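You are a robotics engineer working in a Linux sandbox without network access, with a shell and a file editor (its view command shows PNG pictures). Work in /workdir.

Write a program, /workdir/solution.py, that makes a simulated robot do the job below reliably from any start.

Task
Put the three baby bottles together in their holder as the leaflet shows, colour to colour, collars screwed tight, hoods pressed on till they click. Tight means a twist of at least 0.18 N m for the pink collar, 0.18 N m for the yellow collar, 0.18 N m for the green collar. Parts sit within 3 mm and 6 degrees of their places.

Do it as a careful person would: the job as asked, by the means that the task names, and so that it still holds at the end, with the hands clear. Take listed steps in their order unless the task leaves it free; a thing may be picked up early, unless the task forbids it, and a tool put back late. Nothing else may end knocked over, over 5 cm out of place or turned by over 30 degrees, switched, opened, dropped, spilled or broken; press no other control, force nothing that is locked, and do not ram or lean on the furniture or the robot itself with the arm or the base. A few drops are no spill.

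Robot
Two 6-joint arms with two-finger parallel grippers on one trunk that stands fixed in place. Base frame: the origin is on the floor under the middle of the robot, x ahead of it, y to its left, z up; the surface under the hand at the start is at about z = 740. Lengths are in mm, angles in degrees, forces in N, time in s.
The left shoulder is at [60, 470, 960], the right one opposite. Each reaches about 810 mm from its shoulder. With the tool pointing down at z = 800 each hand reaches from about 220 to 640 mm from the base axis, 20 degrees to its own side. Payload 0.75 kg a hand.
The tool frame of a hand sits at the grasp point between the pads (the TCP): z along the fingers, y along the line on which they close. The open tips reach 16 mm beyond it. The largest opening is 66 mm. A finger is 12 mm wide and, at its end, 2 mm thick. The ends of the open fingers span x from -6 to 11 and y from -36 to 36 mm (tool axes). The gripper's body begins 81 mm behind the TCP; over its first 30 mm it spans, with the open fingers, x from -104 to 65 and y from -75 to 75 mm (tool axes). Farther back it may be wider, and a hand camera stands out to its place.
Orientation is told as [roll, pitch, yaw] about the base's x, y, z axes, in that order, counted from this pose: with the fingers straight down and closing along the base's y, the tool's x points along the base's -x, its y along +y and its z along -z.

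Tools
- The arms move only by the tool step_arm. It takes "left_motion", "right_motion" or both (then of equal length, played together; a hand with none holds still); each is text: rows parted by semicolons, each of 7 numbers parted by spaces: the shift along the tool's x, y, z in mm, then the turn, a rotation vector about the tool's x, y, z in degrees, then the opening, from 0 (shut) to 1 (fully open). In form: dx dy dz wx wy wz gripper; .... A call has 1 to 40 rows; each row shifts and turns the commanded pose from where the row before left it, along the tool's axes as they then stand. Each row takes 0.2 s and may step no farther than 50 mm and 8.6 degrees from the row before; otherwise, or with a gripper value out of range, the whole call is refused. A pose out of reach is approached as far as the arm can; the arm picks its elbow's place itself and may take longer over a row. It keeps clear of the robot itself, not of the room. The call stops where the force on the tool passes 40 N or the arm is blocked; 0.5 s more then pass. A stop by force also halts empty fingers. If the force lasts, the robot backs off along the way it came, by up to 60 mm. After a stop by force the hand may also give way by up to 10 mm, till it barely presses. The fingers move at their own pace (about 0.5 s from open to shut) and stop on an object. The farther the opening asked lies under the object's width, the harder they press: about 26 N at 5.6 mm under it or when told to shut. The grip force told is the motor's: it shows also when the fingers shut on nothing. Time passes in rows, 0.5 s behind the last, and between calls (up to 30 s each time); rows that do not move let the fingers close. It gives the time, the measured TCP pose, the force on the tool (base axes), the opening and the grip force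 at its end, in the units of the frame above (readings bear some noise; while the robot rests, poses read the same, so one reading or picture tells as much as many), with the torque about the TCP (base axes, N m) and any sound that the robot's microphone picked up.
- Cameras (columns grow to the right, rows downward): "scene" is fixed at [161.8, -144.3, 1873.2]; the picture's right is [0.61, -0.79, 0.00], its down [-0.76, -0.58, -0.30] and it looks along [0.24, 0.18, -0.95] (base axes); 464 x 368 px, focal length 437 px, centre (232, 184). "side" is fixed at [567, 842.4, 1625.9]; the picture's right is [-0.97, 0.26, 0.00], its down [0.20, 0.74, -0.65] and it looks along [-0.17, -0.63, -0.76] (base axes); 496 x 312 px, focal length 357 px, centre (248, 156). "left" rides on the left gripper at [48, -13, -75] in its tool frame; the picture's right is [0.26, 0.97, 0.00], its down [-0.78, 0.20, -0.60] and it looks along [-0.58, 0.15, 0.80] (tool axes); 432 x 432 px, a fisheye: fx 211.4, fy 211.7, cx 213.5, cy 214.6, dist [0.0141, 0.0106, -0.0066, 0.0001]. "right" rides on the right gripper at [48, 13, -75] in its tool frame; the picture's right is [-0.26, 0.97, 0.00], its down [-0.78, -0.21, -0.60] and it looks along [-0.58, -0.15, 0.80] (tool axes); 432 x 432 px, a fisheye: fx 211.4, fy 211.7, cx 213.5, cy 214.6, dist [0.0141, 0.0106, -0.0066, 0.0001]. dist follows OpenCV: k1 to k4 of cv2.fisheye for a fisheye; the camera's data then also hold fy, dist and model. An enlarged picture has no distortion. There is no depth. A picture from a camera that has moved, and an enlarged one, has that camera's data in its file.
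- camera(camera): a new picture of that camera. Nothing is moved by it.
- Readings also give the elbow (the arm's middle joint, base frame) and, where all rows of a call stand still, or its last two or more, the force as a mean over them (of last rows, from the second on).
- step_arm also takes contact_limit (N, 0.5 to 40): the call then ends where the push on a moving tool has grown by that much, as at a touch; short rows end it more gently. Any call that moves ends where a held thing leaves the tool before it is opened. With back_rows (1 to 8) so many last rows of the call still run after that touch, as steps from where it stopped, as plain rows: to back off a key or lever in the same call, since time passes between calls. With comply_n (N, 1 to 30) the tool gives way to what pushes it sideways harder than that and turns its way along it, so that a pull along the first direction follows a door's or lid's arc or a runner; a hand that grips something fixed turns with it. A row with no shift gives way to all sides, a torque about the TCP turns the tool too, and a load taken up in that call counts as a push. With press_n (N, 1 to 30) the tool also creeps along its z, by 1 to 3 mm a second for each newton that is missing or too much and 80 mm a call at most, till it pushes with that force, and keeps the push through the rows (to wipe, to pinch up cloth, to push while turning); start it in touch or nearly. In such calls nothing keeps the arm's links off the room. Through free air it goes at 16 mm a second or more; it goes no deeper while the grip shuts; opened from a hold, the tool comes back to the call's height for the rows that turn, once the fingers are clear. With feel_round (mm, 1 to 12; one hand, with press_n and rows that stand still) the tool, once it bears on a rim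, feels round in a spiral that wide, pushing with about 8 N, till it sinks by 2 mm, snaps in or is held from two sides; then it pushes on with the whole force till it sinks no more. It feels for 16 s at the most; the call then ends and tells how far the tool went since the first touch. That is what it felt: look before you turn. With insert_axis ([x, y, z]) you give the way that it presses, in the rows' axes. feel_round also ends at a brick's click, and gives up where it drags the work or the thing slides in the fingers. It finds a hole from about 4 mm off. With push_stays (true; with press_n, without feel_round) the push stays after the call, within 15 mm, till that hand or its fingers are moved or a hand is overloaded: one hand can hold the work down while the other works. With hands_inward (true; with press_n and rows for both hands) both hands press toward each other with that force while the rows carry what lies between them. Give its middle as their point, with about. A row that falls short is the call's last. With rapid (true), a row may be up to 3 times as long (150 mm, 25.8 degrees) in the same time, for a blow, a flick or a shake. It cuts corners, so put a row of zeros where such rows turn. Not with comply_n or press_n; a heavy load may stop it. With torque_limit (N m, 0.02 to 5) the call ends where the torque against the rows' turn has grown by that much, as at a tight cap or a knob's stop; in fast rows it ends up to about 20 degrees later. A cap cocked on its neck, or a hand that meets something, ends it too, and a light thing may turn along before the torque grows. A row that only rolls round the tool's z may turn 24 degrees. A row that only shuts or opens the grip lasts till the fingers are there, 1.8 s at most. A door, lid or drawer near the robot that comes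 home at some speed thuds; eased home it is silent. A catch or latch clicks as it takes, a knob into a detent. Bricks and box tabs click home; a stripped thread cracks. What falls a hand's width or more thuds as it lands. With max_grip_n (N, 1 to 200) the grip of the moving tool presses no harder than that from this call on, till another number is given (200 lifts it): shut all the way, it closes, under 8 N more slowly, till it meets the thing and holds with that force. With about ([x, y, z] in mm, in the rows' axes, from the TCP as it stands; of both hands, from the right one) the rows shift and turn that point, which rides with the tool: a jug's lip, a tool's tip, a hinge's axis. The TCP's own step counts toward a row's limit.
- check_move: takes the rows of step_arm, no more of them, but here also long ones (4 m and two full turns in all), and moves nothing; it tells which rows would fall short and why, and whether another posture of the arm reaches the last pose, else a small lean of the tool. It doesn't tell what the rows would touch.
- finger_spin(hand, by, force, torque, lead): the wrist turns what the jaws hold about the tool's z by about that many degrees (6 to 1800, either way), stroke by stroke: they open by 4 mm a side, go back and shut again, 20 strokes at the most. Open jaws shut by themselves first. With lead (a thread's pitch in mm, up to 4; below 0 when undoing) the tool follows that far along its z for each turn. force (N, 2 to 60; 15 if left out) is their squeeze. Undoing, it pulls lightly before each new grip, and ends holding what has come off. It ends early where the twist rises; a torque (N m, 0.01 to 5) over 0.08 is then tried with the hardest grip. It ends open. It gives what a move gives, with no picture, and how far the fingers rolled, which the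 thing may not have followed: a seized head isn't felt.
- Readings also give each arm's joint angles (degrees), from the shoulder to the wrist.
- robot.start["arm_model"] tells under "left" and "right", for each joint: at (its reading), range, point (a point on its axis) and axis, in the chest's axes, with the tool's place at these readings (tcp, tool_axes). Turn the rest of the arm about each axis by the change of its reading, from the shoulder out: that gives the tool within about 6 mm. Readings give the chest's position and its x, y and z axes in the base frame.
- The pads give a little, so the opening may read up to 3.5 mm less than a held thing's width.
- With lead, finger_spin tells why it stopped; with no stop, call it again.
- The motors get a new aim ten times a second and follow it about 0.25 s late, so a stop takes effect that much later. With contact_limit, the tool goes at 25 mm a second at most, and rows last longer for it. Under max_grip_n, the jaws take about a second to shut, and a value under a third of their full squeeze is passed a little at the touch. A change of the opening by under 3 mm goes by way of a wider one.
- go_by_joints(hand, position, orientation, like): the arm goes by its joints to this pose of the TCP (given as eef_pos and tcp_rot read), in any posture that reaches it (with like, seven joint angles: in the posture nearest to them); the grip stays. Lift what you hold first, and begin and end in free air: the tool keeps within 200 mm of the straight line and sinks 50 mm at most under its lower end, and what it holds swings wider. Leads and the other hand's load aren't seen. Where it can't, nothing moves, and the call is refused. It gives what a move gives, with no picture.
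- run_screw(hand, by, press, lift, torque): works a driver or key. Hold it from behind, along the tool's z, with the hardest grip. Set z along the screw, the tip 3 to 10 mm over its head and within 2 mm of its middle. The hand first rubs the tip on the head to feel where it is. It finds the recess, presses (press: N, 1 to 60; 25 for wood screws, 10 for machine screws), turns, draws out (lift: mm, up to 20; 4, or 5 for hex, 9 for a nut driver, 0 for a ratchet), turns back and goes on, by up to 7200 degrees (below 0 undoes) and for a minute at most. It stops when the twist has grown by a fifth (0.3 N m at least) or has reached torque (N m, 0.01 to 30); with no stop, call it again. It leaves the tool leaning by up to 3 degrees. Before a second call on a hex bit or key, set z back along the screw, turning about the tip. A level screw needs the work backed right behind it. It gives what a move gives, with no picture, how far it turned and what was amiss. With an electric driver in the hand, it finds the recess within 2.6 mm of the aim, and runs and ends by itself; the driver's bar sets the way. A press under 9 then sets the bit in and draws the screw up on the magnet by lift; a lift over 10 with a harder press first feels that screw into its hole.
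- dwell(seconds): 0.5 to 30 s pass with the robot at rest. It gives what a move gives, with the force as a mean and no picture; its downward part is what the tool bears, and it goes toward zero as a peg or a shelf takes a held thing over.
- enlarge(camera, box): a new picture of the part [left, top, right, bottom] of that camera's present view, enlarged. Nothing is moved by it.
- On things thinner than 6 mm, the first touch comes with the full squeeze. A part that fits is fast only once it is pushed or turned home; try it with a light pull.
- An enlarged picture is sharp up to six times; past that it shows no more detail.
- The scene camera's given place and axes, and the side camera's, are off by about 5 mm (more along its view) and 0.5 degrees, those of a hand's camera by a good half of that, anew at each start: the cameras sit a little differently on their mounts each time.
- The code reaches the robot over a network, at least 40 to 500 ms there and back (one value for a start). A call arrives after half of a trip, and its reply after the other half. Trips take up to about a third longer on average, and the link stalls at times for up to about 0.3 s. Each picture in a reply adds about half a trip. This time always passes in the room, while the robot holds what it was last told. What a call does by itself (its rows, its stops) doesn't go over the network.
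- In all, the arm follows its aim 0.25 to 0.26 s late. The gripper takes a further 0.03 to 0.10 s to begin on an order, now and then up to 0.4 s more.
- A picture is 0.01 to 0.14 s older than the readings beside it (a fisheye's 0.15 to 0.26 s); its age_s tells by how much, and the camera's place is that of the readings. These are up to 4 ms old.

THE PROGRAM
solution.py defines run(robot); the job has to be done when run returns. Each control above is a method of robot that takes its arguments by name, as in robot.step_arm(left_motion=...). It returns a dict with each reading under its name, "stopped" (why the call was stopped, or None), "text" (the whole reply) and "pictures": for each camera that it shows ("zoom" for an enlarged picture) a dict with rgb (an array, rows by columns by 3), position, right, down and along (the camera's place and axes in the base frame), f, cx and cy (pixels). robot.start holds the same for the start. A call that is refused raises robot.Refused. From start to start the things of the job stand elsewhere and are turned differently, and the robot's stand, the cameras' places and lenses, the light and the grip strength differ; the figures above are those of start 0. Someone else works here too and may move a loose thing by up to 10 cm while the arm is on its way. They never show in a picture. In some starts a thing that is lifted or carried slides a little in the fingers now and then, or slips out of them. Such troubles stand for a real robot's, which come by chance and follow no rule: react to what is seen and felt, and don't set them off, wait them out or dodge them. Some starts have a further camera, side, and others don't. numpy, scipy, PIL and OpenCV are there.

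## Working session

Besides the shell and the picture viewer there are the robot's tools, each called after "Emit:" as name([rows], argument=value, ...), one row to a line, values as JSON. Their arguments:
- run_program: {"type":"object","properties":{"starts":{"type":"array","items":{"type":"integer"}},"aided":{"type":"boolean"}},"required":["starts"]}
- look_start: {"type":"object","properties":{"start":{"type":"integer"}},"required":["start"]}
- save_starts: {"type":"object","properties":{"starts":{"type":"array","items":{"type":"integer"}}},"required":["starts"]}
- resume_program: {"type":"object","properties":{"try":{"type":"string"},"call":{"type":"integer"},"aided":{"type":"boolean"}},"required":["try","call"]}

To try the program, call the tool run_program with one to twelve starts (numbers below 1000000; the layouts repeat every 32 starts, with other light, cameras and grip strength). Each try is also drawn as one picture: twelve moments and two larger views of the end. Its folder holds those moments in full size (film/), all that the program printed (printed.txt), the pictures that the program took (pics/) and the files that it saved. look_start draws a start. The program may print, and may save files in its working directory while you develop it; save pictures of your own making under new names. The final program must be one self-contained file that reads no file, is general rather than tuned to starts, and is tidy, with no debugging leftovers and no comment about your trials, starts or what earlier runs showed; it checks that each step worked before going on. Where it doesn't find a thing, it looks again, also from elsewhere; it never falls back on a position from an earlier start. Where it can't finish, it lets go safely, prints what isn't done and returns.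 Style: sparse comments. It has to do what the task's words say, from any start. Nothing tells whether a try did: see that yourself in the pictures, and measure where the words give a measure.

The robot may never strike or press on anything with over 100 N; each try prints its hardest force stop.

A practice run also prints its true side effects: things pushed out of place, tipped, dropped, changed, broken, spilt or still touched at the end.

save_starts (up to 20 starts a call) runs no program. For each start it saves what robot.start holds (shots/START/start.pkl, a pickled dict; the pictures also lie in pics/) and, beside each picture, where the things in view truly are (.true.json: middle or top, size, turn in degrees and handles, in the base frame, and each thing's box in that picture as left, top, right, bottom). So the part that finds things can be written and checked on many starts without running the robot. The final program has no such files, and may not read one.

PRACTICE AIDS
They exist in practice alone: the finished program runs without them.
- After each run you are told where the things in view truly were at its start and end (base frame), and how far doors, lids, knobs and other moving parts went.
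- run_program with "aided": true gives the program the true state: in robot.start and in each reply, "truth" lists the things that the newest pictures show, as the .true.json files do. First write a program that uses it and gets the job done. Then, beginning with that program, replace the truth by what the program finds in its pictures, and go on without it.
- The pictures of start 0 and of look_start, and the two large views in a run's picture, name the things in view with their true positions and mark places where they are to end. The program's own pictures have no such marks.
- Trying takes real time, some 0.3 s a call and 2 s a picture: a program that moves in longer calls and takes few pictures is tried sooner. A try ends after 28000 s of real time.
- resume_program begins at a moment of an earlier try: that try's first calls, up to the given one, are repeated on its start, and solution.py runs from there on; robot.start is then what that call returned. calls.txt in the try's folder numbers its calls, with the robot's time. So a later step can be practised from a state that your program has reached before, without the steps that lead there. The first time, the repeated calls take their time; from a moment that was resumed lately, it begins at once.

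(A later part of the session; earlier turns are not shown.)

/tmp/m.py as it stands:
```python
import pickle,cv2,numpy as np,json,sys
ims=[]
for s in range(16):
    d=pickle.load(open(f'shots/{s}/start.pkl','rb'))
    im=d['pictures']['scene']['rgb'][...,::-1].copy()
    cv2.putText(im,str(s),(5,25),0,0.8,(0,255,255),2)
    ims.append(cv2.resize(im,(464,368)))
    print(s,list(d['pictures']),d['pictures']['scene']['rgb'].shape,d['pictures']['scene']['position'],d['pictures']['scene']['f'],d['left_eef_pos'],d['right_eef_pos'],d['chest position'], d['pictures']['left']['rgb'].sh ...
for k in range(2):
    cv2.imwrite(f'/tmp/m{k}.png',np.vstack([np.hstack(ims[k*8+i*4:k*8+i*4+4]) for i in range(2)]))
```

```bash
cd /workdir; cat > /tmp/t.py <<'E'
import json,glob,sys
for s in map(int,sys.argv[1:]):
    T={}
    for f in glob.glob(f'shots/{s}/pics/*.true.json'):
        for t in json.load(open(f))['things']:
            T[(t['name'],tuple(t['centre']))]=t
    print('==',s,len(T))
    out=[]
    for k in sorted(T):
        t=T[k]
        n=t['name'].replace('-banded feeding bottle',' B').replace('bottle holder','HOLDER')
        ex={a:b for a,b in t.items() if a not in('name','centre','size','yaw','tilt','foot_top_z','box')}
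        out.append(f"{n}{[int(x) for x in t['centre']]}"+(f" yaw{t['yaw']}" if n=='HOLDER' or t['tilt'] else '')+(f" TILT{t['tilt']} {t['foot_top_z']} {t['size']}" if t['tilt'] else '')+(str(ex) if ex else ''))
    print('; '.join(out))
E
python3 /tmp/t.py $(seq 0 15)
```

```text
== 0 16
HOLDER[290, 150, 759] yaw-86.0; green collar[289, -302, 752]; green hood[593, 152, 764]; green B[494, 21, 792]; pink collar[404, -144, 752]; pink hood[387, -267, 764]; pink B[544, 249, 792]; teat[495, 117, 759]; teat[557, -60, 759]; teat[607, -209, 759]; vent tube[325, 345, 774]; vent tube[431, 180, 774]; vent tube[719, 346, 774]; yellow collar[399, -16, 752]; yellow hood[706, -258, 764]; yellow B[354, 559, 792]
== 1 16
HOLDER[523, 178, 759] yaw-90.0; green collar[572, -137, 752]; green hood[525, -250, 764]; green B[411, 447, 792]; pink collar[420, -60, 752]; pink hood[353, 223, 764]; pink B[316, 510, 792]; teat[307, -91, 759]; teat[316, 88, 759]; teat[406, 59, 759]; vent tube[379, 603, 774]; vent tube[466, 539, 774]; vent tube[631, 272, 774]; yellow collar[577, -52, 752]; yellow hood[617, 49, 764]; yellow B[409, 347, 792]
== 2 16
HOLDER[418, 162, 759] yaw159.0; green collar[486, -77, 752]; green hood[618, 181, 764]; green B[629, 287, 792]; pink collar[511, 9, 752]; pink hood[688, -192, 764]; pink B[375, 423, 792]; teat[415, -154, 759]; teat[511, -236, 759]; teat[596, -99, 759]; vent tube[411, 532, 774]; vent tube[480, 635, 774]; vent tube[709, 566, 774]; yellow collar[363, -269, 752]; yellow hood[635, -21, 764]; yellow B[482, 450, 792]
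== 3 16
HOLDER[520, 300, 759] yaw-90.0; green collar[381, 215, 752]; green hood[632, 183, 764]; green B[407, 508, 792]; pink collar[592, -60, 752]; pink hood[500, 89, 764]; pink B[440, 640, 792]; teat[299, 206, 759]; teat[479, -29, 759]; teat[494, -146, 759]; vent tube[341, 634, 774]; vent tube[408, 425, 774]; vent tube[675, 649, 774]; yellow collar[350, 303, 752]; yellow hood[405, -1, 764]; yellow B[467, 762, 792]
== 4 16
HOLDER[501, 202, 759] yaw-82.0; green collar[340, 151, 752]; green hood[651, -223, 764]; green B[324, 309, 792]; pink collar[639, -115, 752]; pink hood[522, -141, 764]; pink B[479, 456, 792]; teat[371, -133, 759]; teat[400, -28, 759]; teat[630, 185, 759]; vent tube[314, 457, 774]; vent tube[368, 385, 774]; vent tube[501, 537, 774]; yellow collar[505, -14, 752]; yellow hood[405, -235, 764]; yellow B[594, 635, 792]
== 5 16
HOLDER[498, 133, 759] yaw-73.0; green collar[301, 70, 752]; green hood[380, -110, 764]; green B[325, 252, 792]; pink collar[299, -128, 752]; pink hood[343, -356, 764]; pink B[316, 330, 792]; teat[284, -9, 759]; teat[363, 166, 759]; teat[568, -116, 759]; vent tube[283, 421, 774]; vent tube[440, 486, 753] yaw128.0 TILT75 [718.0, 788.0] [39.0, 39.0, 68.0]; vent tube[461, 557, 774]; yellow collar[475, -122, 752]; yellow hood[530, -329, 764]; yellow B[376, 464, 792]
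== 6 16
HOLDER[474, 164, 759] yaw97.0; green collar[637, 52, 752]; green hood[327, 181, 764]; green B[333, 301, 792]; pink collar[447, -324, 752]; pink hood[625, -46, 764]; pink B[662, 351, 792]; teat[334, 43, 759]; teat[401, -150, 759]; teat[584, -172, 759]; vent tube[326, 405, 774]; vent tube[436, 436, 774]; vent tube[655, 211, 774]; yellow collar[351, -236, 752]; yellow hood[530, -71, 764]; yellow B[491, 587, 792]
== 7 16
HOLDER[569, 149, 759] yaw-118.0; green collar[476, -74, 752]; green hood[581, -62, 764]; green B[340, 298, 792]; pink collar[433, -353, 752]; pink hood[301, -275, 764]; pink B[453, 441, 792]; teat[361, -52, 759]; teat[434, -180, 759]; teat[621, -163, 759]; vent tube[306, 458, 774]; vent tube[424, 356, 774]; vent tube[680, 383, 774]; yellow collar[346, 201, 752]; yellow hood[645, -271, 764]; yellow B[367, 561, 792]
== 8 16
HOLDER[503, 88, 759] yaw-88.0; green collar[377, 102, 752]; green hood[492, -100, 764]; green B[384, 265, 792]; pink collar[600, -256, 752]; pink hood[369, -199, 764]; pink B[328, 406, 792]; teat[361, -120, 759]; teat[370, -10, 759]; teat[635, -169, 759]; vent tube[295, 299, 774]; vent tube[390, 183, 774]; vent tube[407, 400, 774]; yellow collar[489, -220, 752]; yellow hood[446, -314, 764]; yellow B[459, 544, 792]
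== 9 16
HOLDER[490, 167, 759] yaw-75.0; green collar[316, -104, 752]; green hood[648, 154, 764]; green B[452, 406, 792]; pink collar[644, 49, 752]; pink hood[471, -164, 764]; pink B[360, 337, 792]; teat[396, -190, 759]; teat[536, -92, 759]; teat[631, -87, 759]; vent tube[450, 623, 774]; vent tube[653, 488, 774]; vent tube[660, 268, 774]; yellow collar[341, 85, 752]; yellow hood[572, -244, 764]; yellow B[339, 438, 792]
== 10 16
HOLDER[506, 210, 759] yaw-94.0; green collar[623, 61, 752]; green hood[398, -16, 764]; green B[457, 455, 792]; pink collar[534, -153, 752]; pink hood[638, -84, 764]; pink B[445, 632, 792]; teat[391, 126, 759]; teat[441, -176, 759]; teat[627, 161, 759]; vent tube[316, 472, 774]; vent tube[560, 516, 785]; vent tube[648, 292, 774]; yellow collar[366, 209, 752]; yellow hood[317, -124, 764]; yellow B[658, 503, 792]
== 11 16
HOLDER[442, 126, 759] yaw85.0; green collar[440, -315, 752]; green hood[561, 62, 764]; green B[620, 485, 792]; pink collar[312, 122, 752]; pink hood[456, -131, 764]; pink B[284, 266, 792]; teat[284, -120, 759]; teat[528, -228, 759]; teat[631, -131, 759]; vent tube[292, 446, 774]; vent tube[349, 579, 774]; vent tube[595, 589, 774]; yellow collar[345, -297, 752]; yellow hood[551, -96, 764]; yellow B[429, 436, 792]
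== 12 16
HOLDER[563, 222, 759] yaw-86.0; green collar[305, 8, 752]; green hood[535, 0, 764]; green B[447, 397, 792]; pink collar[530, -222, 752]; pink hood[404, -60, 764]; pink B[514, 678, 792]; teat[292, -92, 759]; teat[383, 263, 759]; teat[397, -186, 759]; vent tube[331, 552, 774]; vent tube[358, 376, 774]; vent tube[370, 443, 774]; yellow collar[412, 25, 752]; yellow hood[567, -93, 764]; yellow B[445, 587, 792]
== 13 16
HOLDER[422, 144, 759] yaw-89.0; green collar[407, -173, 752]; green hood[678, -180, 764]; green B[529, 212, 792]; pink collar[448, -266, 752]; pink hood[513, -174, 764]; pink B[439, 481, 792]; teat[298, -105, 759]; teat[371, -42, 759]; teat[477, -67, 759]; vent tube[327, 462, 774]; vent tube[450, 381, 774]; vent tube[599, 448, 753] yaw-80.0 TILT75 [718.0, 788.0] [39.0, 39.0, 68.0]; yellow collar[300, 11, 752]; yellow hood[625, -320, 764]; yellow B[342, 369, 792]
== 14 16
HOLDER[465, 168, 759] yaw-91.0; green collar[586, 60, 752]; green hood[575, 233, 764]; green B[343, 421, 792]; pink collar[411, -203, 752]; pink hood[267, -45, 764]; pink B[255, 256, 792]; teat[299, -207, 759]; teat[468, -64, 759]; teat[499, -141, 759]; vent tube[308, 142, 774]; vent tube[416, 366, 774]; vent tube[677, 475, 774]; yellow collar[350, 8, 752]; yellow hood[643, -226, 764]; yellow B[385, 515, 792]
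== 15 16
HOLDER[407, 43, 759] yaw171.0; green collar[392, -195, 752]; green hood[690, -237, 764]; green B[366, 211, 792]; pink collar[534, -168, 752]; pink hood[545, -267, 764]; pink B[296, 284, 792]; teat[308, -146, 759]; teat[435, -267, 759]; teat[616, 73, 759]; vent tube[382, 428, 774]; vent tube[430, 347, 774]; vent tube[659, 340, 774]; yellow collar[469, 164, 752]; yellow hood[355, -324, 764]; yellow B[473, 456, 792]
```

```bash
cd /workdir; python3 /tmp/t.py $(seq 32 47) | grep -o -E "^==.*|vent tube[^;]*|HOLDER[^;]*" | tr '\n' ' ' | sed 's/==/\n==/g'; sed -i 's/range(16)/range(32,48)/' /tmp/m.py; python3 /tmp/m.py
```

```text
== 32 16 HOLDER[290, 150, 759] yaw-86.0 vent tube[325, 345, 774] vent tube[431, 179, 774] vent tube[719, 346, 774] 
== 33 16 HOLDER[523, 178, 759] yaw-90.0 vent tube[379, 603, 774] vent tube[466, 539, 774] vent tube[631, 272, 774] 
== 34 16 HOLDER[418, 162, 759] yaw159.0 vent tube[411, 532, 774] vent tube[480, 635, 774] vent tube[709, 566, 774] 
== 35 16 HOLDER[520, 300, 759] yaw-90.0 vent tube[341, 634, 774] vent tube[408, 425, 774] vent tube[675, 649, 774] 
== 36 16 HOLDER[501, 202, 759] yaw-82.0 vent tube[314, 457, 774] vent tube[367, 385, 774] vent tube[501, 537, 774] 
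== 37 16 HOLDER[498, 133, 759] yaw-73.0 vent tube[283, 421, 774] vent tube[440, 486, 753] yaw128.0 TILT75 [718.0, 788.0] [39.0, 39.0, 68.0] vent tube[461, 557, 774] 
== 38 16 HOLDER[474, 164, 759] yaw97.0 vent tube[326, 405, 774] vent tube[436, 436, 774] vent tube[655, 211, 774] 
== 39 16 HOLDER[569, 149, 759] yaw-118.0 vent tube[306, 458, 774] vent tube[424, 356, 774] vent tube[680, 383, 774] 
== 40 16 HOLDER[503, 88, 759] yaw-88.0 vent tube[295, 299, 774] vent tube[390, 183, 774] vent tube[407, 400, 774] 
== 41 16 HOLDER[490, 167, 759] yaw-75.0 vent tube[450, 623, 774] vent tube[653, 488, 774] vent tube[660, 268, 774] 
== 42 16 HOLDER[506, 210, 759] yaw-94.0 vent tube[316, 472, 774] vent tube[560, 516, 785] vent tube[648, 292, 774] 
== 43 16 HOLDER[442, 126, 759] yaw85.0 vent tube[292, 446, 774] vent tube[349, 579, 774] vent tube[595, 589, 774] 
== 44 16 HOLDER[563, 222, 759] yaw-86.0 vent tube[331, 552, 774] vent tube[358, 376, 774] vent tube[370, 443, 774] 
== 45 16 HOLDER[422, 144, 759] yaw-89.0 vent tube[327, 462, 774] vent tube[450, 381, 774] vent tube[599, 448, 753] yaw-80.0 TILT75 [718.0, 788.0] [39.0, 39.0, 68.0] 
== 46 16 HOLDER[465, 168, 759] yaw-91.0 vent tube[308, 142, 774] vent tube[416, 366, 774] vent tube[678, 475, 774] 
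== 47 16 HOLDER[407, 43, 759] yaw171.0 vent tube[382, 428, 774] vent tube[430, 347, 774] vent tube[659, 340, 774] 32 ['scene', 'right', 'left', 'side'] (368, 464, 3) [ 182.7  -96.5 1890.6] 418.2 [306.0, 177.1, 1078.8] [385.8, -157.9, 955.1] [-0.0, 0.2, 959.9] (432, 432, 3) 211.4
33 ['scene', 'right', 'left', 'side'] (368, 464, 3) [ 277.9  -58.3 1844.5] 348.2 [271.4, 99.0, 1063.4] [328.9, -128.3, 1055.3] [0.0, 0.1, 960.1] (432, 432, 3) 211.4
34 ['scene', 'right', 'left', 'side'] (368, 464, 3) [ 115.9  245.8 1888.7] 367.2 [264.6, 116.6, 1083.5] [317.7, -153.3, 1041.4] [0.2, -0.0, 960.0] (432, 432, 3) 211.4
35 ['scene', 'right', 'left', 'side'] (368, 464, 3) [  56.7  381.1 1820.8] 378.4 [415.8, 329.5, 1020.1] [288.3, 0.7, 1039.0] [-0.1, 0.0, 960.1] (432, 432, 3) 211.4
36 ['scene', 'right', 'left', 'side'] (368, 464, 3) [ 258.5  376.8 1883.5] 447.0 [410.9, 237.6, 1019.1] [329.2, -124.9, 1043.7] [0.2, 0.0, 960.1] (432, 432, 3) 211.4
37 ['scene', 'right', 'left', 'side'] (368, 464, 3) [  14.9  453.9 2154.5] 505.5 [329.0, 128.0, 1000.8] [318.3, -153.4, 1053.9] [-0.0, 0.0, 960.0] (432, 432, 3) 211.4
38 ['scene', 'right', 'left', 'side'] (368, 464, 3) [ 616.3  182.1 1871.5] 413.6 [326.1, 135.4, 1042.4] [269.8, -100.6, 1064.4] [-0.1, 0.1, 960.0] (432, 432, 3) 211.4
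39 ['scene', 'right', 'left', 'side'] (368, 464, 3) [ 231.8  415.5 1829.5] 348.7 [317.4, 156.4, 1066.3] [318.7, -151.5, 1023.4] [-0.0, -0.0, 960.1] (432, 432, 3) 211.4
40 ['scene', 'right', 'left', 'side'] (368, 464, 3) [ 715.3   37.  1816.9] 436.7 [276.0, 85.9, 1070.9] [374.6, -182.6, 985.3] [-0.1, 0.1, 959.9] (432, 432, 3) 211.4
41 ['scene', 'right', 'left', 'side'] (368, 464, 3) [ 104.8  220.6 2208.1] 505.5 [355.7, 219.3, 1054.8] [383.1, -163.3, 979.7] [0.2, 0.2, 960.0] (432, 432, 3) 211.4
42 ['scene', 'right', 'left', 'side'] (368, 464, 3) [ 530.2  136.7 1834.8] 344.8 [396.1, 267.4, 1027.7] [287.0, -33.3, 1068.1] [-0.0, 0.0, 960.0] (432, 432, 3) 211.4
43 ['scene', 'right', 'left', 'side'] (368, 464, 3) [ 381.7  318.9 2251.3] 408.1 [334.4, 113.3, 1042.0] [477.1, -341.4, 995.7] [-0.0, 0.1, 960.0] (432, 432, 3) 211.4
44 ['scene', 'right', 'left', 'side'] (368, 464, 3) [ 546.1  256.6 1897.8] 388.0 [350.7, 226.4, 1071.1] [278.5, -74.4, 1058.6] [0.0, -0.1, 959.8] (432, 432, 3) 211.4
45 ['scene', 'right', 'left', 'side'] (368, 464, 3) [  18.8  337.1 2182.7] 505.5 [323.9, 140.7, 994.1] [313.0, -163.2, 1057.0] [0.1, 0.2, 960.2] (432, 432, 3) 211.4
46 ['scene', 'right', 'left', 'side'] (368, 464, 3) [ 197.7  221.9 1879.1] 395.1 [319.9, 148.3, 1005.5] [272.2, -96.0, 1070.0] [-0.0, 0.1, 959.9] (432, 432, 3) 211.4
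47 ['scene', 'right', 'left', 'side'] (368, 464, 3) [ 187.3  -91.1 1834.8] 363.5 [334.5, 112.6, 1013.7] [360.4, -210.4, 1046.5] [-0.1, 0.2, 959.9] (432, 432, 3) 211.4
```

View /tmp/m0.png

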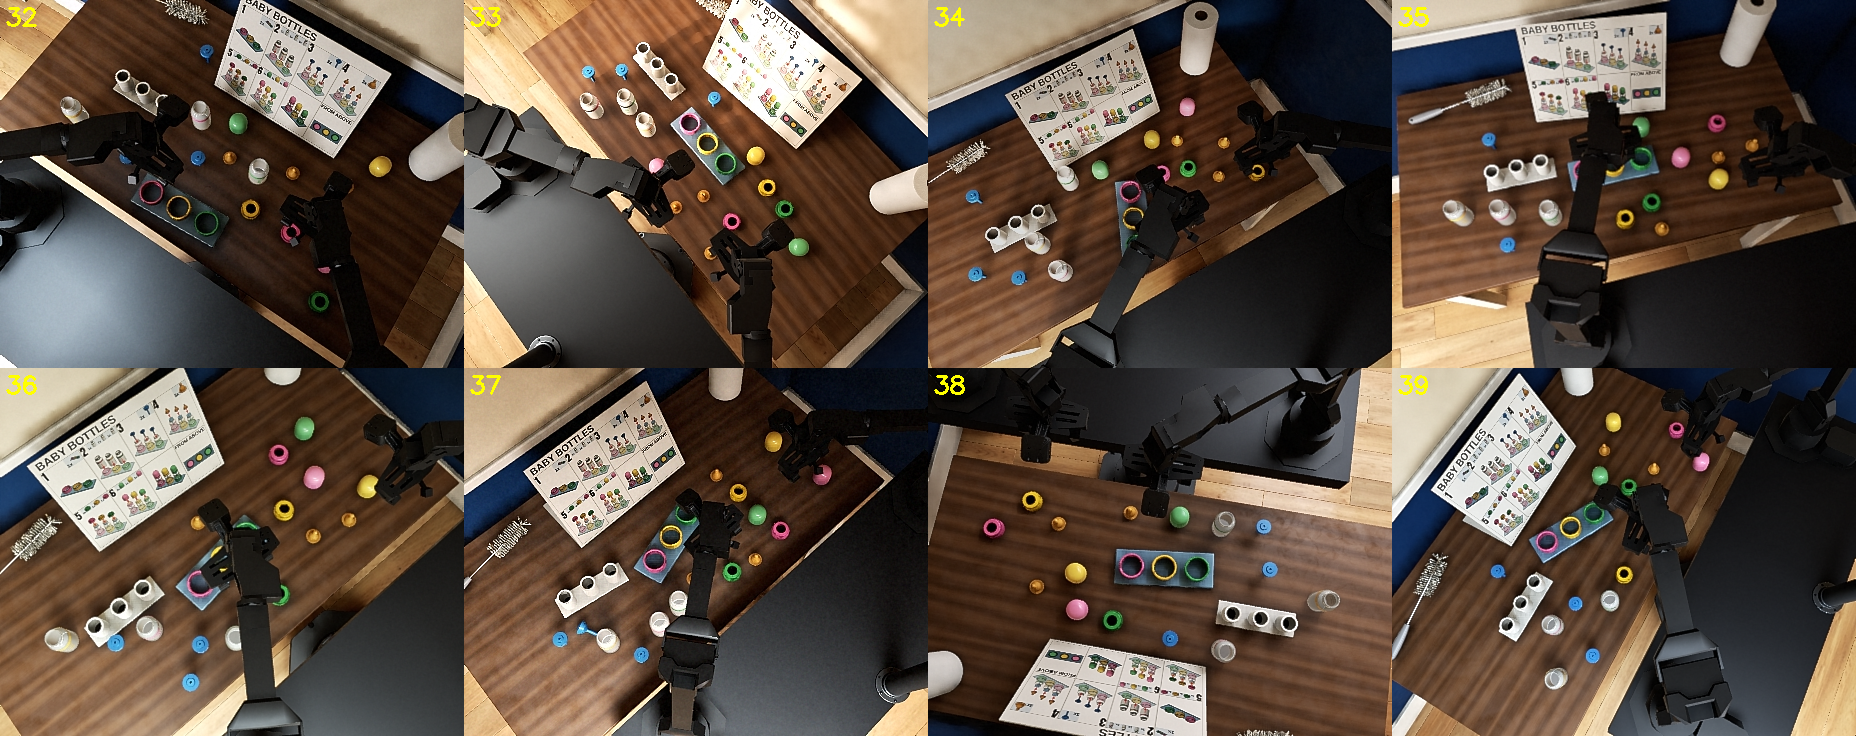

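```bash
cd /workdir; mkdir -p dev; cat > solution.py <<'E'
import time, numpy as np, pickle
from scipy.spatial.transform import Rotation as Ro
R0=np.diag([-1.,1,-1])
def rot(rpy): return Ro.from_euler('xyz',rpy,degrees=True).as_matrix()@R0
def run(robot):
    def show(tag,r,t0):
        print(tag,'wall %.1f'%(time.time()-t0),'t',r.get('t'),r.get('left_eef_pos'),r.get('left_tcp_rot'),r.get('left_contact_force'),r.get('left_width'),r['stopped'],list(r.get('pictures',{})))
    def call(name,**k):
        t0=time.time()
        try:
            r=getattr(robot,name)(**k)
        except robot.Refused as e:
            print(name,'REFUSED',e); return None
        show(name+str(k),r,t0); return r
    r=call('step_arm',left_motion='0 0 0 0 0 0 1'); print(r['text'])
    r=call('step_arm',left_motion='0 0 0 0 0 0 1')
    r=call('step_arm',left_motion='0 0 20 0 0 0 1;0 0 20 0 0 0 1')
    r=call('dwell',seconds=1); print(r['text'])
    r=call('step_arm',left_motion='0 0 0 0 0 0 1')
    r=call('step_arm',left_motion='0 0 -2 0 0 0 1')
    r=call('step_arm',left_motion='0 0 -2 0 0 0 1')
    r=call('step_arm',left_motion='0 0 -2 0 0 0 1')
    r=call('step_arm',left_motion='0 0 -2 0 0 0 1')
    r=call('check_move',left_motion='-300 -300 100 0 0 0 1'); print(r['text'])
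    r=call('go_by_joints',hand='right',position=[250,-350,1050],orientation=[0,0,0]); print(r['text'])
    r=call('go_by_joints',hand='left',position=[290,150,860],orientation=[0,0,0]); print(r['text'])
    r=call('camera',camera='left'); print(r['text'])
    r=call('enlarge',camera='left',box=[130,130,330,330])
    r=call('go_by_joints',hand='left',position=[431,180,880],orientation=[0,0,-30])
    r=call('camera',camera='left')
    r=call('enlarge',camera='left',box=[130,130,330,330])
    r=call('go_by_joints',hand='left',position=[354,559,900],orientation=[0,0,0])
    r=call('camera',camera='left')
    r=call('enlarge',camera='left',box=[130,130,330,330])
    r=call('go_by_joints',hand='left',position=[300,559,930],orientation=[0,-40,0])
    r=call('camera',camera='left')
    r=call('go_by_joints',hand='left',position=[290,559,840],orientation=[0,-40,0])
    r=call('camera',camera='left')
    r=call('enlarge',camera='left',box=[130,130,330,330])
    r=call('enlarge',camera='side',box=[280,255,340,305])
    r=call('enlarge',camera='side',box=[200,115,260,180])
    r=call('enlarge',camera='side',box=[250,125,310,195])
E
```

```text
(no output)
```

Emit:
run_program(starts=[0], aided=true)

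```text
start 0: the program ran to its end; ended at 20 s after 28 calls; force stops 0; side effects: none; picture: runs/004_start0/film.png
truly, at the start (base frame, mm): bottle holder middle [290.0, 150.0, 759.0], turned -86.0 degrees; pink-banded feeding bottle middle [544.0, 249.0, 792.0], turned 57.0 degrees; vent tube middle [719.0, 346.0, 774.0], turned 12.0 degrees; teat middle [557.0, -60.0, 759.0], turned 161.0 degrees; yellow-banded feeding bottle middle [354.0, 559.0, 792.0], turned -54.0 degrees; vent tube middle [431.0, 180.0, 774.0], turned 90.0 degrees; teat middle [495.0, 117.0, 759.0], turned 63.0 degrees; green-banded feeding bottle middle [494.0, 21.0, 792.0], turned -52.0 degrees; vent tube middle [325.0, 345.0, 774.0], turned 135.0 degrees; teat middle [607.0, -209.0, 759.0], turned -33.0 degrees; pink collar middle [404.0, -144.0, 752.0], turned -14.0 degrees; pink hood middle [387.0, -267.0, 764.0], turned 19.0 degrees; yellow collar middle [399.0, -16.0, 752.0], turned -175.0 degrees; yellow hood middle [706.0, -258.0, 764.0], turned -162.0 degrees; green collar middle [289.0, -302.0, 752.0], turned -8.0 degrees; green hood middle [593.0, 152.0, 764.0], turned -95.0 degrees
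truly, at the end (base frame, mm): bottle holder middle [290.0, 150.0, 759.0], turned -86.0 degrees; pink-banded feeding bottle middle [544.0, 249.0, 792.0], turned 57.0 degrees; vent tube middle [719.0, 346.0, 774.0], turned 12.0 degrees; teat middle [557.0, -60.0, 759.0], turned 161.0 degrees; yellow-banded feeding bottle middle [382.0, 618.0, 792.0], turned -53.0 degrees; vent tube middle [431.0, 180.0, 774.0], turned 90.0 degrees; teat middle [495.0, 117.0, 759.0], turned 63.0 degrees; green-banded feeding bottle middle [494.0, 21.0, 792.0], turned -52.0 degrees; vent tube middle [325.0, 345.0, 774.0], turned 135.0 degrees; teat middle [607.0, -209.0, 759.0], turned -33.0 degrees; pink collar middle [404.0, -144.0, 752.0], turned -14.0 degrees; pink hood middle [387.0, -267.0, 764.0], turned 19.0 degrees; yellow collar middle [399.0, -16.0, 752.0], turned -175.0 degrees; yellow hood middle [706.0, -258.0, 764.0], turned -162.0 degrees; green collar middle [289.0, -302.0, 752.0], turned -8.0 degrees; green hood middle [593.0, 152.0, 764.0], turned -95.0 degrees
] [0.9, -0.3, 2.5] 65.9 None []
t: 11.5
left_eef_pos: [290.3, 151.4, 858.7]
left_tcp_rot: [0.4, 0.2, -0.1]
left_contact_force: [0.9, -0.3, 2.5]
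left_torque: [0.14, 0.07, 0.0]
left_width: 65.9
left_finger_force: 0.0
left_joint angles: [54.2, 17.6, 0.0, 106.9, -0.1, 56.0, 54.1]
left_elbow: [145.9, 351.0, 1228.1]
right_eef_pos: [249.4, -349.5, 1046.5]
right_tcp_rot: [-0.6, 0.7, 0.2]
right_contact_force: [2.1, 2.8, 3.0]
right_torque: [-0.06, 0.19, -0.03]
right_width: 65.9
right_finger_force: 0.1
right_joint angles: [32.6, -24.8, 0.0, 116.9, -0.1, 88.9, 32.3]
right_elbow: [-0.1, -509.1, 1257.0]
chest position: [-0.1, -0.2, 960.3]
chest axes: [[1.0, 0.0, 0.0], [0.0, 1.0, 0.0], [0.0, 0.0, 1.0]]
camera{'camera': 'left'} wall 1.9 t None None None None None None ['left']
taken
enlarge{'camera': 'left', 'box': [130, 130, 330, 330]} wall 1.1 t None None None None None None ['zoom']
go_by_joints{'hand': 'left', 'position': [431, 180, 880], 'orientation': [0, 0, -30]} wall 0.9 t 13.2 [428.2, 183.6, 873.4] [0.2, 1.1, -29.7] [-5.6, 4.4, 0.1] 65.9 None []
camera{'camera': 'left'} wall 1.1 t None None None None None None ['left']
enlarge{'camera': 'left', 'box': [130, 130, 330, 330]} wall 0.8 t None None None None None None ['zoom']
go_by_joints{'hand': 'left', 'position': [354, 559, 900], 'orientation': [0, 0, 0]} wall 1.5 t 15.4 [352.5, 557.9, 893.8] [-0.4, 1.4, 0.0] [4.9, 1.5, -0.8] 65.9 None []
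camera{'camera': 'left'} wall 1.3 t None None None None None None ['left']
enlarge{'camera': 'left', 'box': [130, 130, 330, 330]} wall 0.9 t None None None None None None ['zoom']
go_by_joints{'hand': 'left', 'position': [300, 559, 930], 'orientation': [0, -40, 0]} wall 1.5 t 17.4 [298.9, 557.2, 927.0] [-0.6, -39.4, -0.1] [2.8, 2.5, 0.0] 65.9 None []
camera{'camera': 'left'} wall 2.0 t None None None None None None ['left']
go_by_joints{'hand': 'left', 'position': [290, 559, 840], 'orientation': [0, -40, 0]} wall 1.5 t 19.6 [290.6, 558.8, 840.6] [0.0, -40.1, -0.2] [0.6, -0.6, 1.7] 65.9 None []
camera{'camera': 'left'} wall 1.1 t None None None None None None ['left']
enlarge{'camera': 'left', 'box': [130, 130, 330, 330]} wall 1.3 t None None None None None None ['zoom']
enlarge{'camera': 'side', 'box': [280, 255, 340, 305]} wall 0.5 t None None None None None None ['zoom']
enlarge{'camera': 'side', 'box': [200, 115, 260, 180]} wall 0.5 t None None None None None None ['zoom']
enlarge{'camera': 'side', 'box': [250, 125, 310, 195]} wall 0.6 t None None None None None None ['zoom']
```

```bash
cd /workdir; d=$(ls -d runs/* | tail -1); cat $d/printed.txt; ls $d/pics/*.png
```

```text
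step_arm{'left_motion': '0 0 0 0 0 0 1'} wall 0.7 t 0.8 [298.8, 189.6, 1084.6] [0.6, 0.5, -0.1] [1.3, 0.4, -0.4] 65.9 None []
t: 0.8
left_eef_pos: [298.8, 189.6, 1084.6]
left_tcp_rot: [0.6, 0.5, -0.1]
left_contact_force: [1.3, 0.4, -0.4]
left_mean force: [-0.18, 0.02, 0.36]
left_torque: [0.01, -0.06, 0.03]
left_width: 65.9
left_finger_force: 0.1
left_joint angles: [49.6, 2.5, 0.0, 82.4, 0.0, 96.0, 49.4]
left_elbow: [106.9, 415.0, 1256.9]
right_eef_pos: [272.2, -96.2, 1073.6]
right_tcp_rot: [-0.7, 0.3, 0.1]
right_contact_force: [-1.1, -2.1, -2.0]
right_mean force: [-0.67, -1.26, -1.06]
right_torque: [0.08, -0.09, -0.01]
right_width: 65.9
right_finger_force: 0.1
right_joint angles: [60.5, 14.9, 0.0, 67.7, -0.1, 98.1, 60.3]
right_elbow: [126.0, -352.9, 1234.7]
left joints allow a turn about the tool's z of: [220.0, -120.0]
chest position: [-0.1, -0.2, 960.3]
chest axes: [[1.0, 0.0, 0.0], [0.0, 1.0, 0.0], [0.0, 0.0, 1.0]]
step_arm{'left_motion': '0 0 0 0 0 0 1'} wall 0.5 t 1.6 [298.8, 189.6, 1084.6] [0.7, 0.5, -0.1] [-0.5, -0.5, 0.9] 65.9 None []
step_arm{'left_motion': '0 0 20 0 0 0 1;0 0 20 0 0 0 1'} wall 0.7 t 2.5 [299.1, 189.4, 1044.8] [0.7, 0.6, -0.1] [2.0, -3.1, 2.5] 65.9 None []
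dwell{'seconds': 1} wall 1.1 t 4.2 [299.1, 189.6, 1044.3] [0.8, 0.6, -0.1] [2.7, -2.6, 2.8] 65.9 None []
t: 4.2
left_eef_pos: [299.1, 189.6, 1044.3]
left_tcp_rot: [0.8, 0.6, -0.1]
left_contact_force: [2.7, -2.6, 2.8]
left_mean force: [2.74, -2.93, 2.66]
left_torque: [0.14, 0.09, 0.0]
left_width: 65.9
left_finger_force: 0.1
left_joint angles: [49.5, 2.4, 0.0, 90.1, 0.0, 88.5, 49.4]
left_elbow: [106.9, 415.0, 1256.9]
right_eef_pos: [272.3, -96.2, 1073.8]
right_tcp_rot: [-0.6, 0.3, 0.1]
right_contact_force: [-1.1, -1.4, -1.8]
right_mean force: [-0.93, -1.55, -1.07]
right_torque: [0.04, -0.09, -0.02]
right_width: 65.9
right_finger_force: 0.1
right_joint angles: [60.4, 14.9, 0.0, 67.6, -0.1, 98.2, 60.3]
right_elbow: [127.1, -353.1, 1235.1]
chest position: [-0.1, -0.2, 960.3]
chest axes: [[1.0, 0.0, 0.0], [0.0, 1.0, 0.0], [0.0, 0.0, 1.0]]
step_arm{'left_motion': '0 0 0 0 0 0 1'} wall 0.6 t 5.0 [299.1, 189.7, 1044.3] [0.8, 0.6, -0.1] [2.1, -2.6, 2.5] 65.9 None []
step_arm{'left_motion': '0 0 -2 0 0 0 1'} wall 0.6 t 5.8 [299.1, 189.7, 1044.2] [0.8, 0.6, -0.1] [0.4, -1.0, -1.3] 65.9 None []
step_arm{'left_motion': '0 0 -2 0 0 0 1'} wall 1.1 t 6.6 [298.3, 190.6, 1044.4] [1.0, 0.9, -0.1] [-0.5, 1.3, -3.3] 65.9 None []
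step_arm{'left_motion': '0 0 -2 0 0 0 1'} wall 0.6 t 7.4 [298.0, 190.8, 1045.8] [1.1, 0.9, -0.1] [-1.6, 1.7, -3.0] 65.9 None []
step_arm{'left_motion': '0 0 -2 0 0 0 1'} wall 0.5 t 8.2 [298.4, 190.4, 1048.4] [1.0, 0.8, -0.1] [-1.5, 2.2, -3.3] 65.9 None []
check_move{'left_motion': '-300 -300 100 0 0 0 1'} wall 0.3 t None None None None None None []
left hand would fall short: row 1 (row 1: the arm is stretched; short by 249.0 mm and 0.0 degrees; no clear posture reaches the last pose from here)
go_by_joints{'hand': 'right', 'position': [250, -350, 1050], 'orientation': [0, 0, 0]} wall 1.1 t 10.1 [298.4, 190.3, 1048.8] [0.9, 0.8, -0.1] [-0.2, 1.3, -2.6] 65.9 None []
t: 10.1
left_eef_pos: [298.4, 190.3, 1048.8]
left_tcp_rot: [0.9, 0.8, -0.1]
left_contact_force: [-0.2, 1.3, -2.6]
left_torque: [-0.15, -0.14, -0.04]
left_width: 65.9
left_finger_force: 0.1
left_joint angles: [49.5, 2.4, 0.0, 89.3, 0.0, 89.6, 49.4]
left_elbow: [106.9, 415.0, 1256.9]
right_eef_pos: [249.9, -349.0, 1047.0]
right_tcp_rot: [-0.6, 0.7, 0.2]
right_contact_force: [3.4, 2.4, 2.4]
right_torque: [-0.02, 0.17, -0.01]
right_width: 65.9
right_finger_force: 0.2
right_joint angles: [32.6, -24.7, 0.0, 116.7, -0.1, 88.9, 32.4]
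right_elbow: [0.0, -508.0, 1257.0]
chest position: [-0.1, -0.2, 960.3]
chest axes: [[1.0, 0.0, 0.0], [0.0, 1.0, 0.0], [0.0, 0.0, 1.0]]
go_by_joints{'hand': 'left', 'position': [290, 150, 860], 'orientation': [0, 0, 0]} wall 0.9 t 11.5 [290.3, 151.4, 858.7] [0.4, 0.2, -0.1] [0.9, -0.3, 2.5] 65.9 None []
t: 11.5
left_eef_pos: [290.3, 151.4, 858.7]
left_tcp_rot: [0.4, 0.2, -0.1]
left_contact_force: [0.9, -0.3, 2.5]
left_torque: [0.14, 0.07, 0.0]
left_width: 65.9
left_finger_force: 0.0
left_joint angles: [54.2, 17.6, 0.0, 106.9, -0.1, 56.0, 54.1]
left_elbow: [145.9, 351.0, 1228.1]
right_eef_pos: [249.4, -349.5, 1046.5]
right_tcp_rot: [-0.6, 0.7, 0.2]
right_contact_force: [2.1, 2.8, 3.0]
right_torque: [-0.06, 0.19, -0.03]
right_width: 65.9
right_finger_force: 0.1
right_joint angles: [32.6, -24.8, 0.0, 116.9, -0.1, 88.9, 32.3]
right_elbow: [-0.1, -509.1, 1257.0]
chest position: [-0.1, -0.2, 960.3]
chest axes: [[1.0, 0.0, 0.0], [0.0, 1.0, 0.0], [0.0, 0.0, 1.0]]
camera{'camera': 'left'} wall 1.9 t None None None None None None ['left']
taken
enlarge{'camera': 'left', 'box': [130, 130, 330, 330]} wall 1.1 t None None None None None None ['zoom']
go_by_joints{'hand': 'left', 'position': [431, 180, 880], 'orientation': [0, 0, -30]} wall 0.9 t 13.2 [428.2, 183.6, 873.4] [0.2, 1.1, -29.7] [-5.6, 4.4, 0.1] 65.9 None []
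camera{'camera': 'left'} wall 1.1 t None None None None None None ['left']
enlarge{'camera': 'left', 'box': [130, 130, 330, 330]} wall 0.8 t None None None None None None ['zoom']
go_by_joints{'hand': 'left', 'position': [354, 559, 900], 'orientation': [0, 0, 0]} wall 1.5 t 15.4 [352.5, 557.9, 893.8] [-0.4, 1.4, 0.0] [4.9, 1.5, -0.8] 65.9 None []
camera{'camera': 'left'} wall 1.3 t None None None None None None ['left']
enlarge{'camera': 'left', 'box': [130, 130, 330, 330]} wall 0.9 t None None None None None None ['zoom']
go_by_joints{'hand': 'left', 'position': [300, 559, 930], 'orientation': [0, -40, 0]} wall 1.5 t 17.4 [298.9, 557.2, 927.0] [-0.6, -39.4, -0.1] [2.8, 2.5, 0.0] 65.9 None []
camera{'camera': 'left'} wall 2.0 t None None None None None None ['left']
go_by_joints{'hand': 'left', 'position': [290, 559, 840], 'orientation': [0, -40, 0]} wall 1.5 t 19.6 [290.6, 558.8, 840.6] [0.0, -40.1, -0.2] [0.6, -0.6, 1.7] 65.9 None []
camera{'camera': 'left'} wall 1.1 t None None None None None None ['left']
enlarge{'camera': 'left', 'box': [130, 130, 330, 330]} wall 1.3 t None None None None None None ['zoom']
enlarge{'camera': 'side', 'box': [280, 255, 340, 305]} wall 0.5 t None None None None None None ['zoom']
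enlarge{'camera': 'side', 'box': [200, 115, 260, 180]} wall 0.5 t None None None None None None ['zoom']
enlarge{'camera': 'side', 'box': [250, 125, 310, 195]} wall 0.6 t None None None None None None ['zoom']
runs/004_start0/pics/000_left.png
runs/004_start0/pics/000_right.png
runs/004_start0/pics/000_scene.png
runs/004_start0/pics/000_side.png
runs/004_start0/pics/015_left.png
runs/004_start0/pics/016_zoom.png
runs/004_start0/pics/018_left.png
runs/004_start0/pics/019_zoom.png
runs/004_start0/pics/021_left.png
runs/004_start0/pics/022_zoom.png
runs/004_start0/pics/025_left.png
runs/004_start0/pics/027_left.png
runs/004_start0/pics/028_zoom.png
runs/004_start0/pics/029_zoom.png
runs/004_start0/pics/030_zoom.png
runs/004_start0/pics/031_zoom.png
```

```bash
cd /workdir; cat > dev/mont.py <<'E'
import sys,cv2,numpy as np,os
def mont(files,out='/tmp/m.png',cols=4,h=432):
    ims=[]
    for f in files:
        im=cv2.imread(f); s=h/max(im.shape[:2]); im=cv2.resize(im,None,fx=s,fy=s,interpolation=cv2.INTER_CUBIC if s>1 else cv2.INTER_AREA)
        c=np.zeros((h,h,3),np.uint8); c[:im.shape[0],:im.shape[1]]=im[:h,:h]
        cv2.putText(c,os.path.basename(f)[:-4],(3,14),0,0.5,(0,255,255),1); ims.append(c)
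    cols=min(cols,len(ims))
    while len(ims)%cols: ims.append(np.zeros((h,h,3),np.uint8))
    cv2.imwrite(out,np.vstack([np.hstack(ims[i:i+cols]) for i in range(0,len(ims),cols)]))
if __name__=='__main__':
    mont(sys.argv[3:],cols=int(sys.argv[1]),h=int(sys.argv[2]))
E
python3 dev/mont.py 4 470 runs/004_start0/pics/0[123]*.png
```

```text
(no output)
```

View /tmp/m.png

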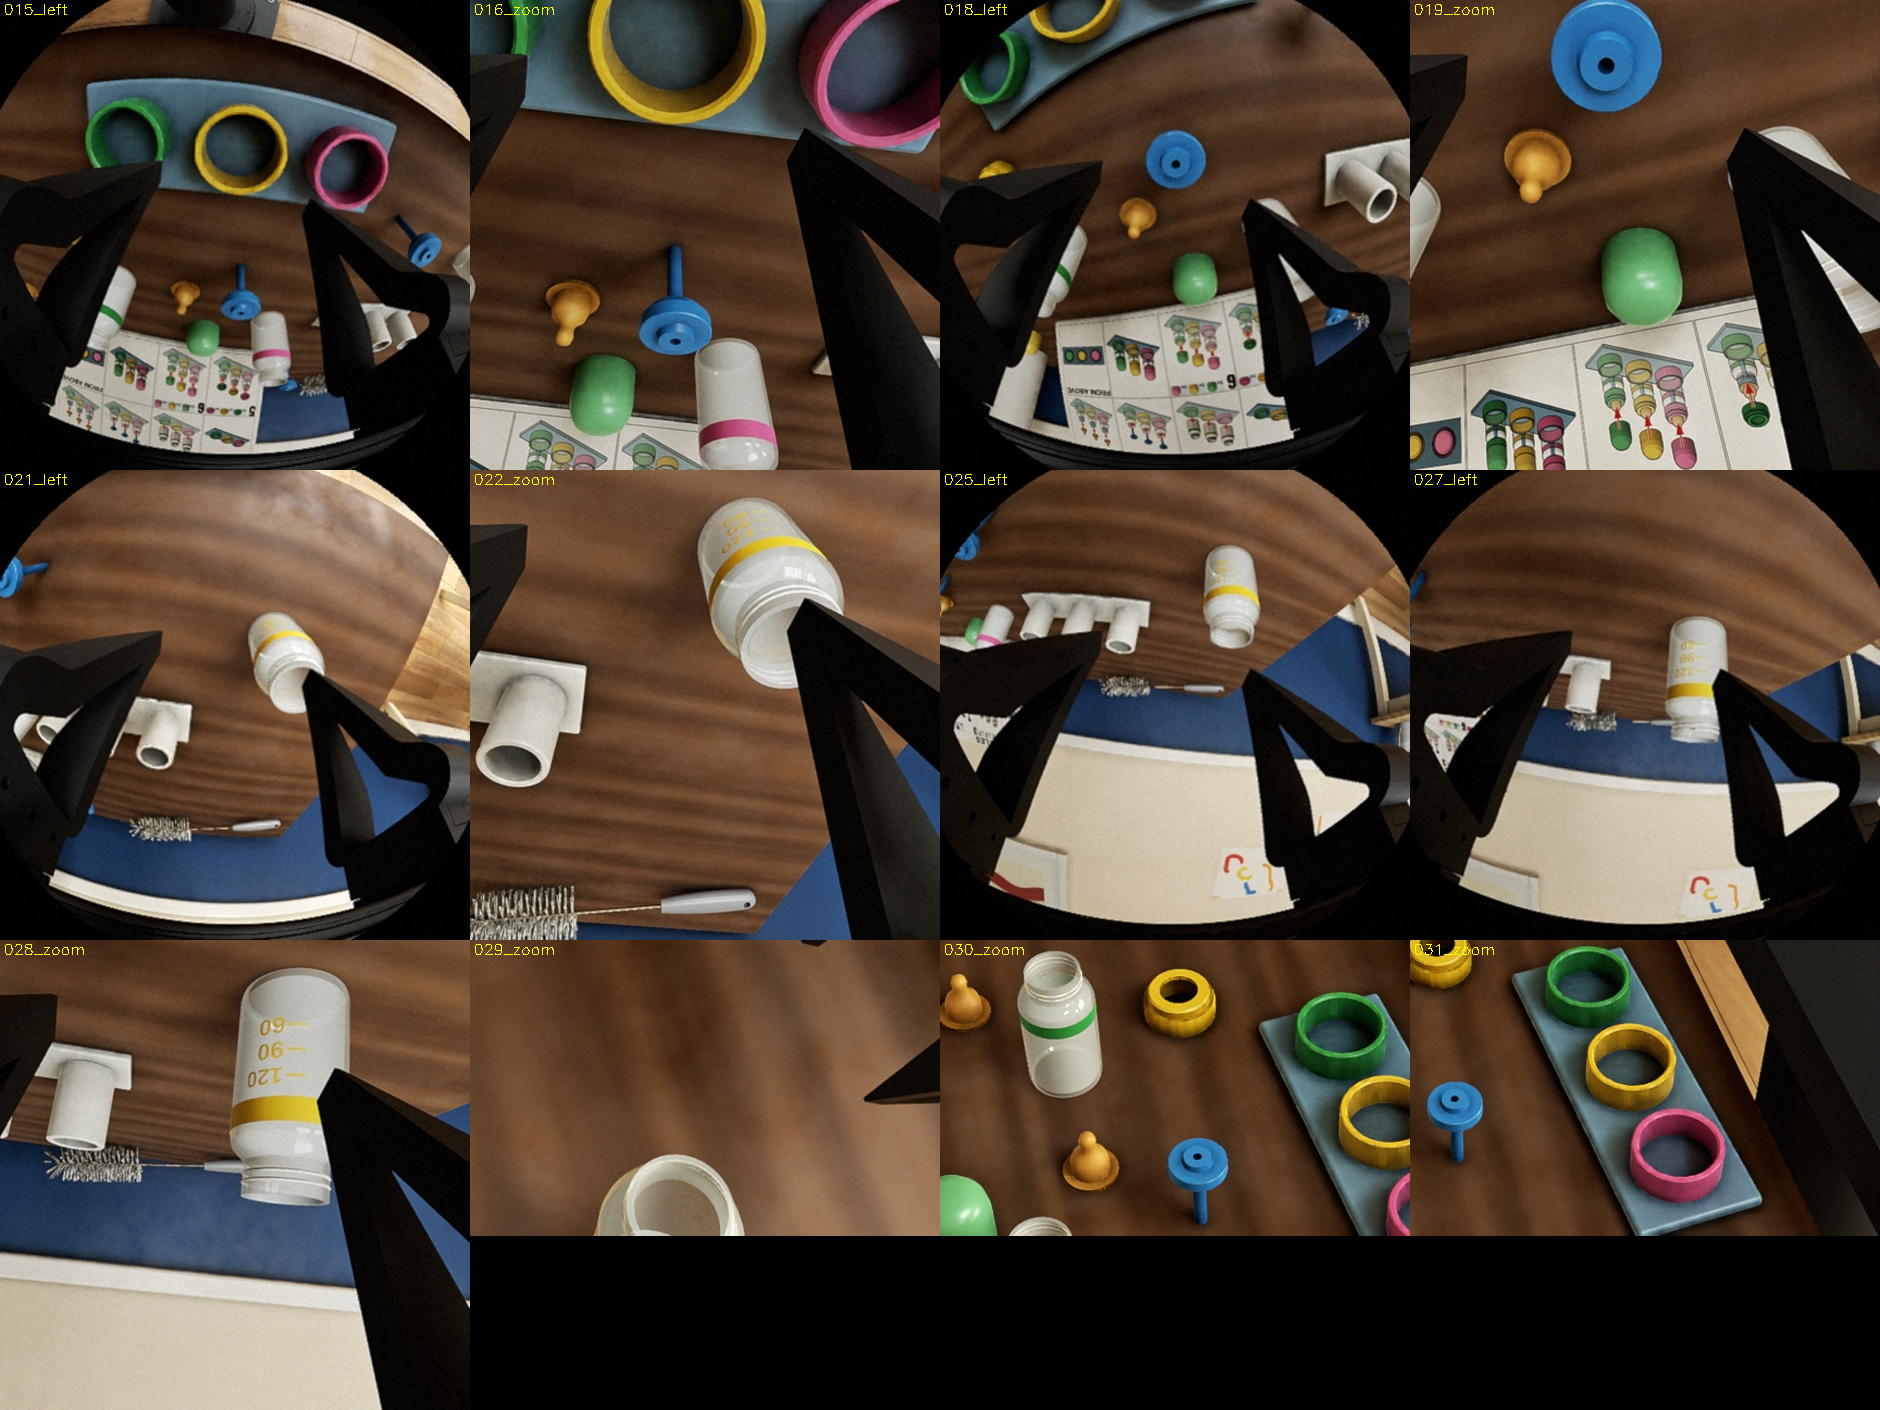

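View /workdir/runs/004_start0/film.png

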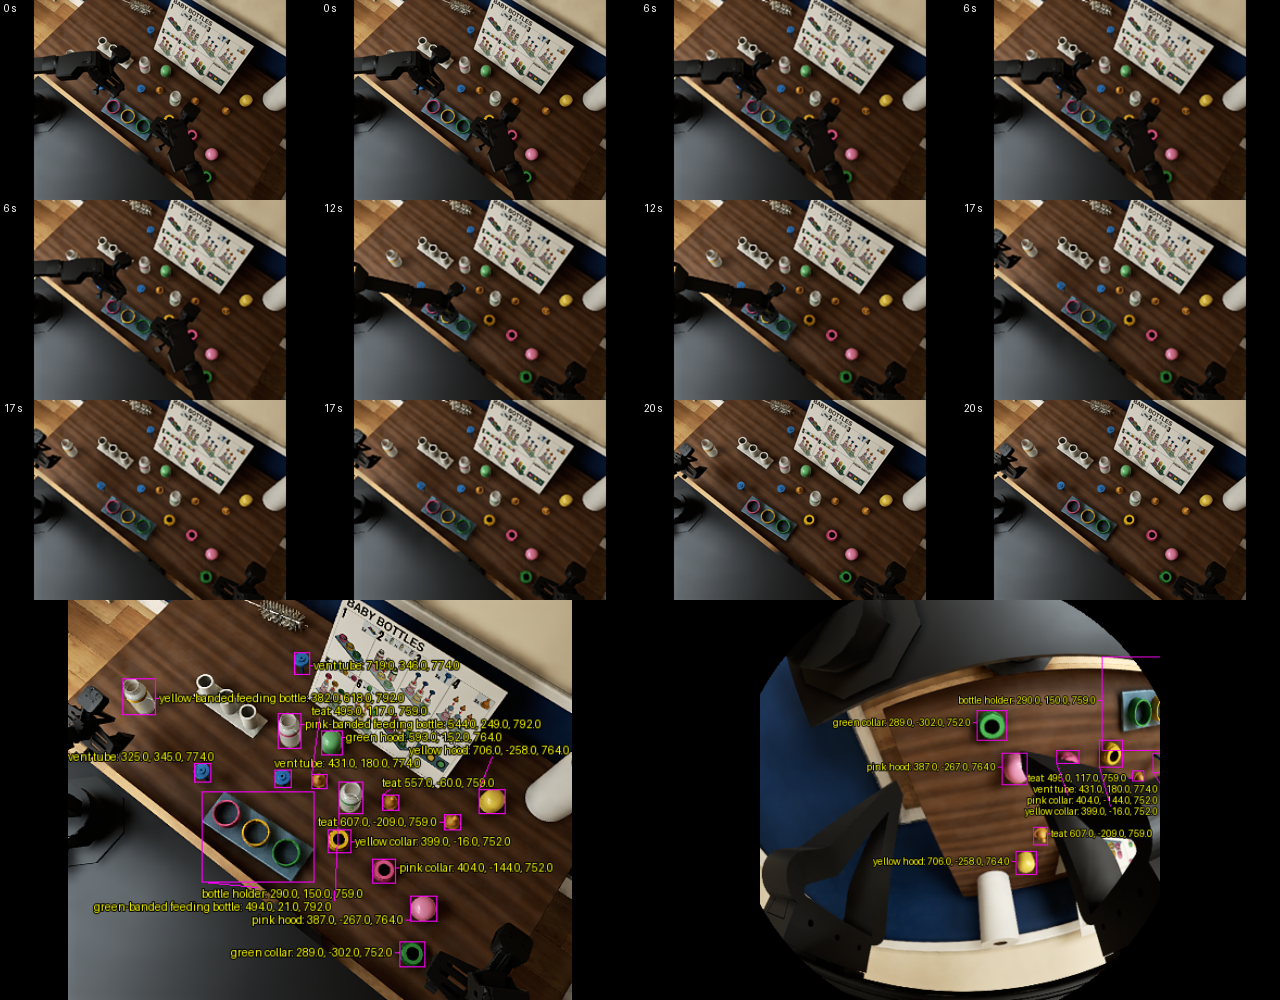

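```bash
cd /workdir; cat > solution.py <<'E'
import time, numpy as np, pickle
from scipy.spatial.transform import Rotation as Ro
R0=np.diag([-1.,1,-1])
def run(robot):
    log=[('start',{},robot.start)]
    def call(name,**k):
        try:
            r=getattr(robot,name)(**k)
        except robot.Refused as e:
            print(name,k,'REFUSED',e); return None
        log.append((name,k,r)); return r
    rng=np.random.default_rng(1)
    call('go_by_joints',hand='right',position=[250,-550,1050],orientation=[0,0,0])
    call('go_by_joints',hand='left',position=[250,650,1050],orientation=[0,0,0])
    call('camera',camera='scene')
    for hand,s in (('left',1),('right',-1)):
        for i in range(26 if s>0 else 14):
            rad=rng.uniform(280,560); az=-s*rng.uniform(5 if s>0 else 20,65); tilt=rng.choice([0,0,0,-15,20]); yaw=az+rng.choice([0,0,-50,50,90,-90])
            p=[60+rad*np.cos(np.radians(az)),s*470+rad*np.sin(np.radians(az)),rng.uniform(920,980)]
            R=Ro.from_euler('z',az,degrees=True)*Ro.from_euler('y',-tilt,degrees=True)*Ro.from_euler('z',yaw-az,degrees=True)
            r=call('go_by_joints',hand=hand,position=[float(x) for x in p],orientation=[float(x) for x in R.as_euler('xyz',degrees=True)])
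            if r is None: continue
            call('dwell',seconds=0.5)
            call('camera',camera=hand)
        call('go_by_joints',hand=hand,position=[250,s*650,1050],orientation=[0,0,0])
    pickle.dump(log,open('log.pkl','wb'))
E
```

```text
(no output)
```

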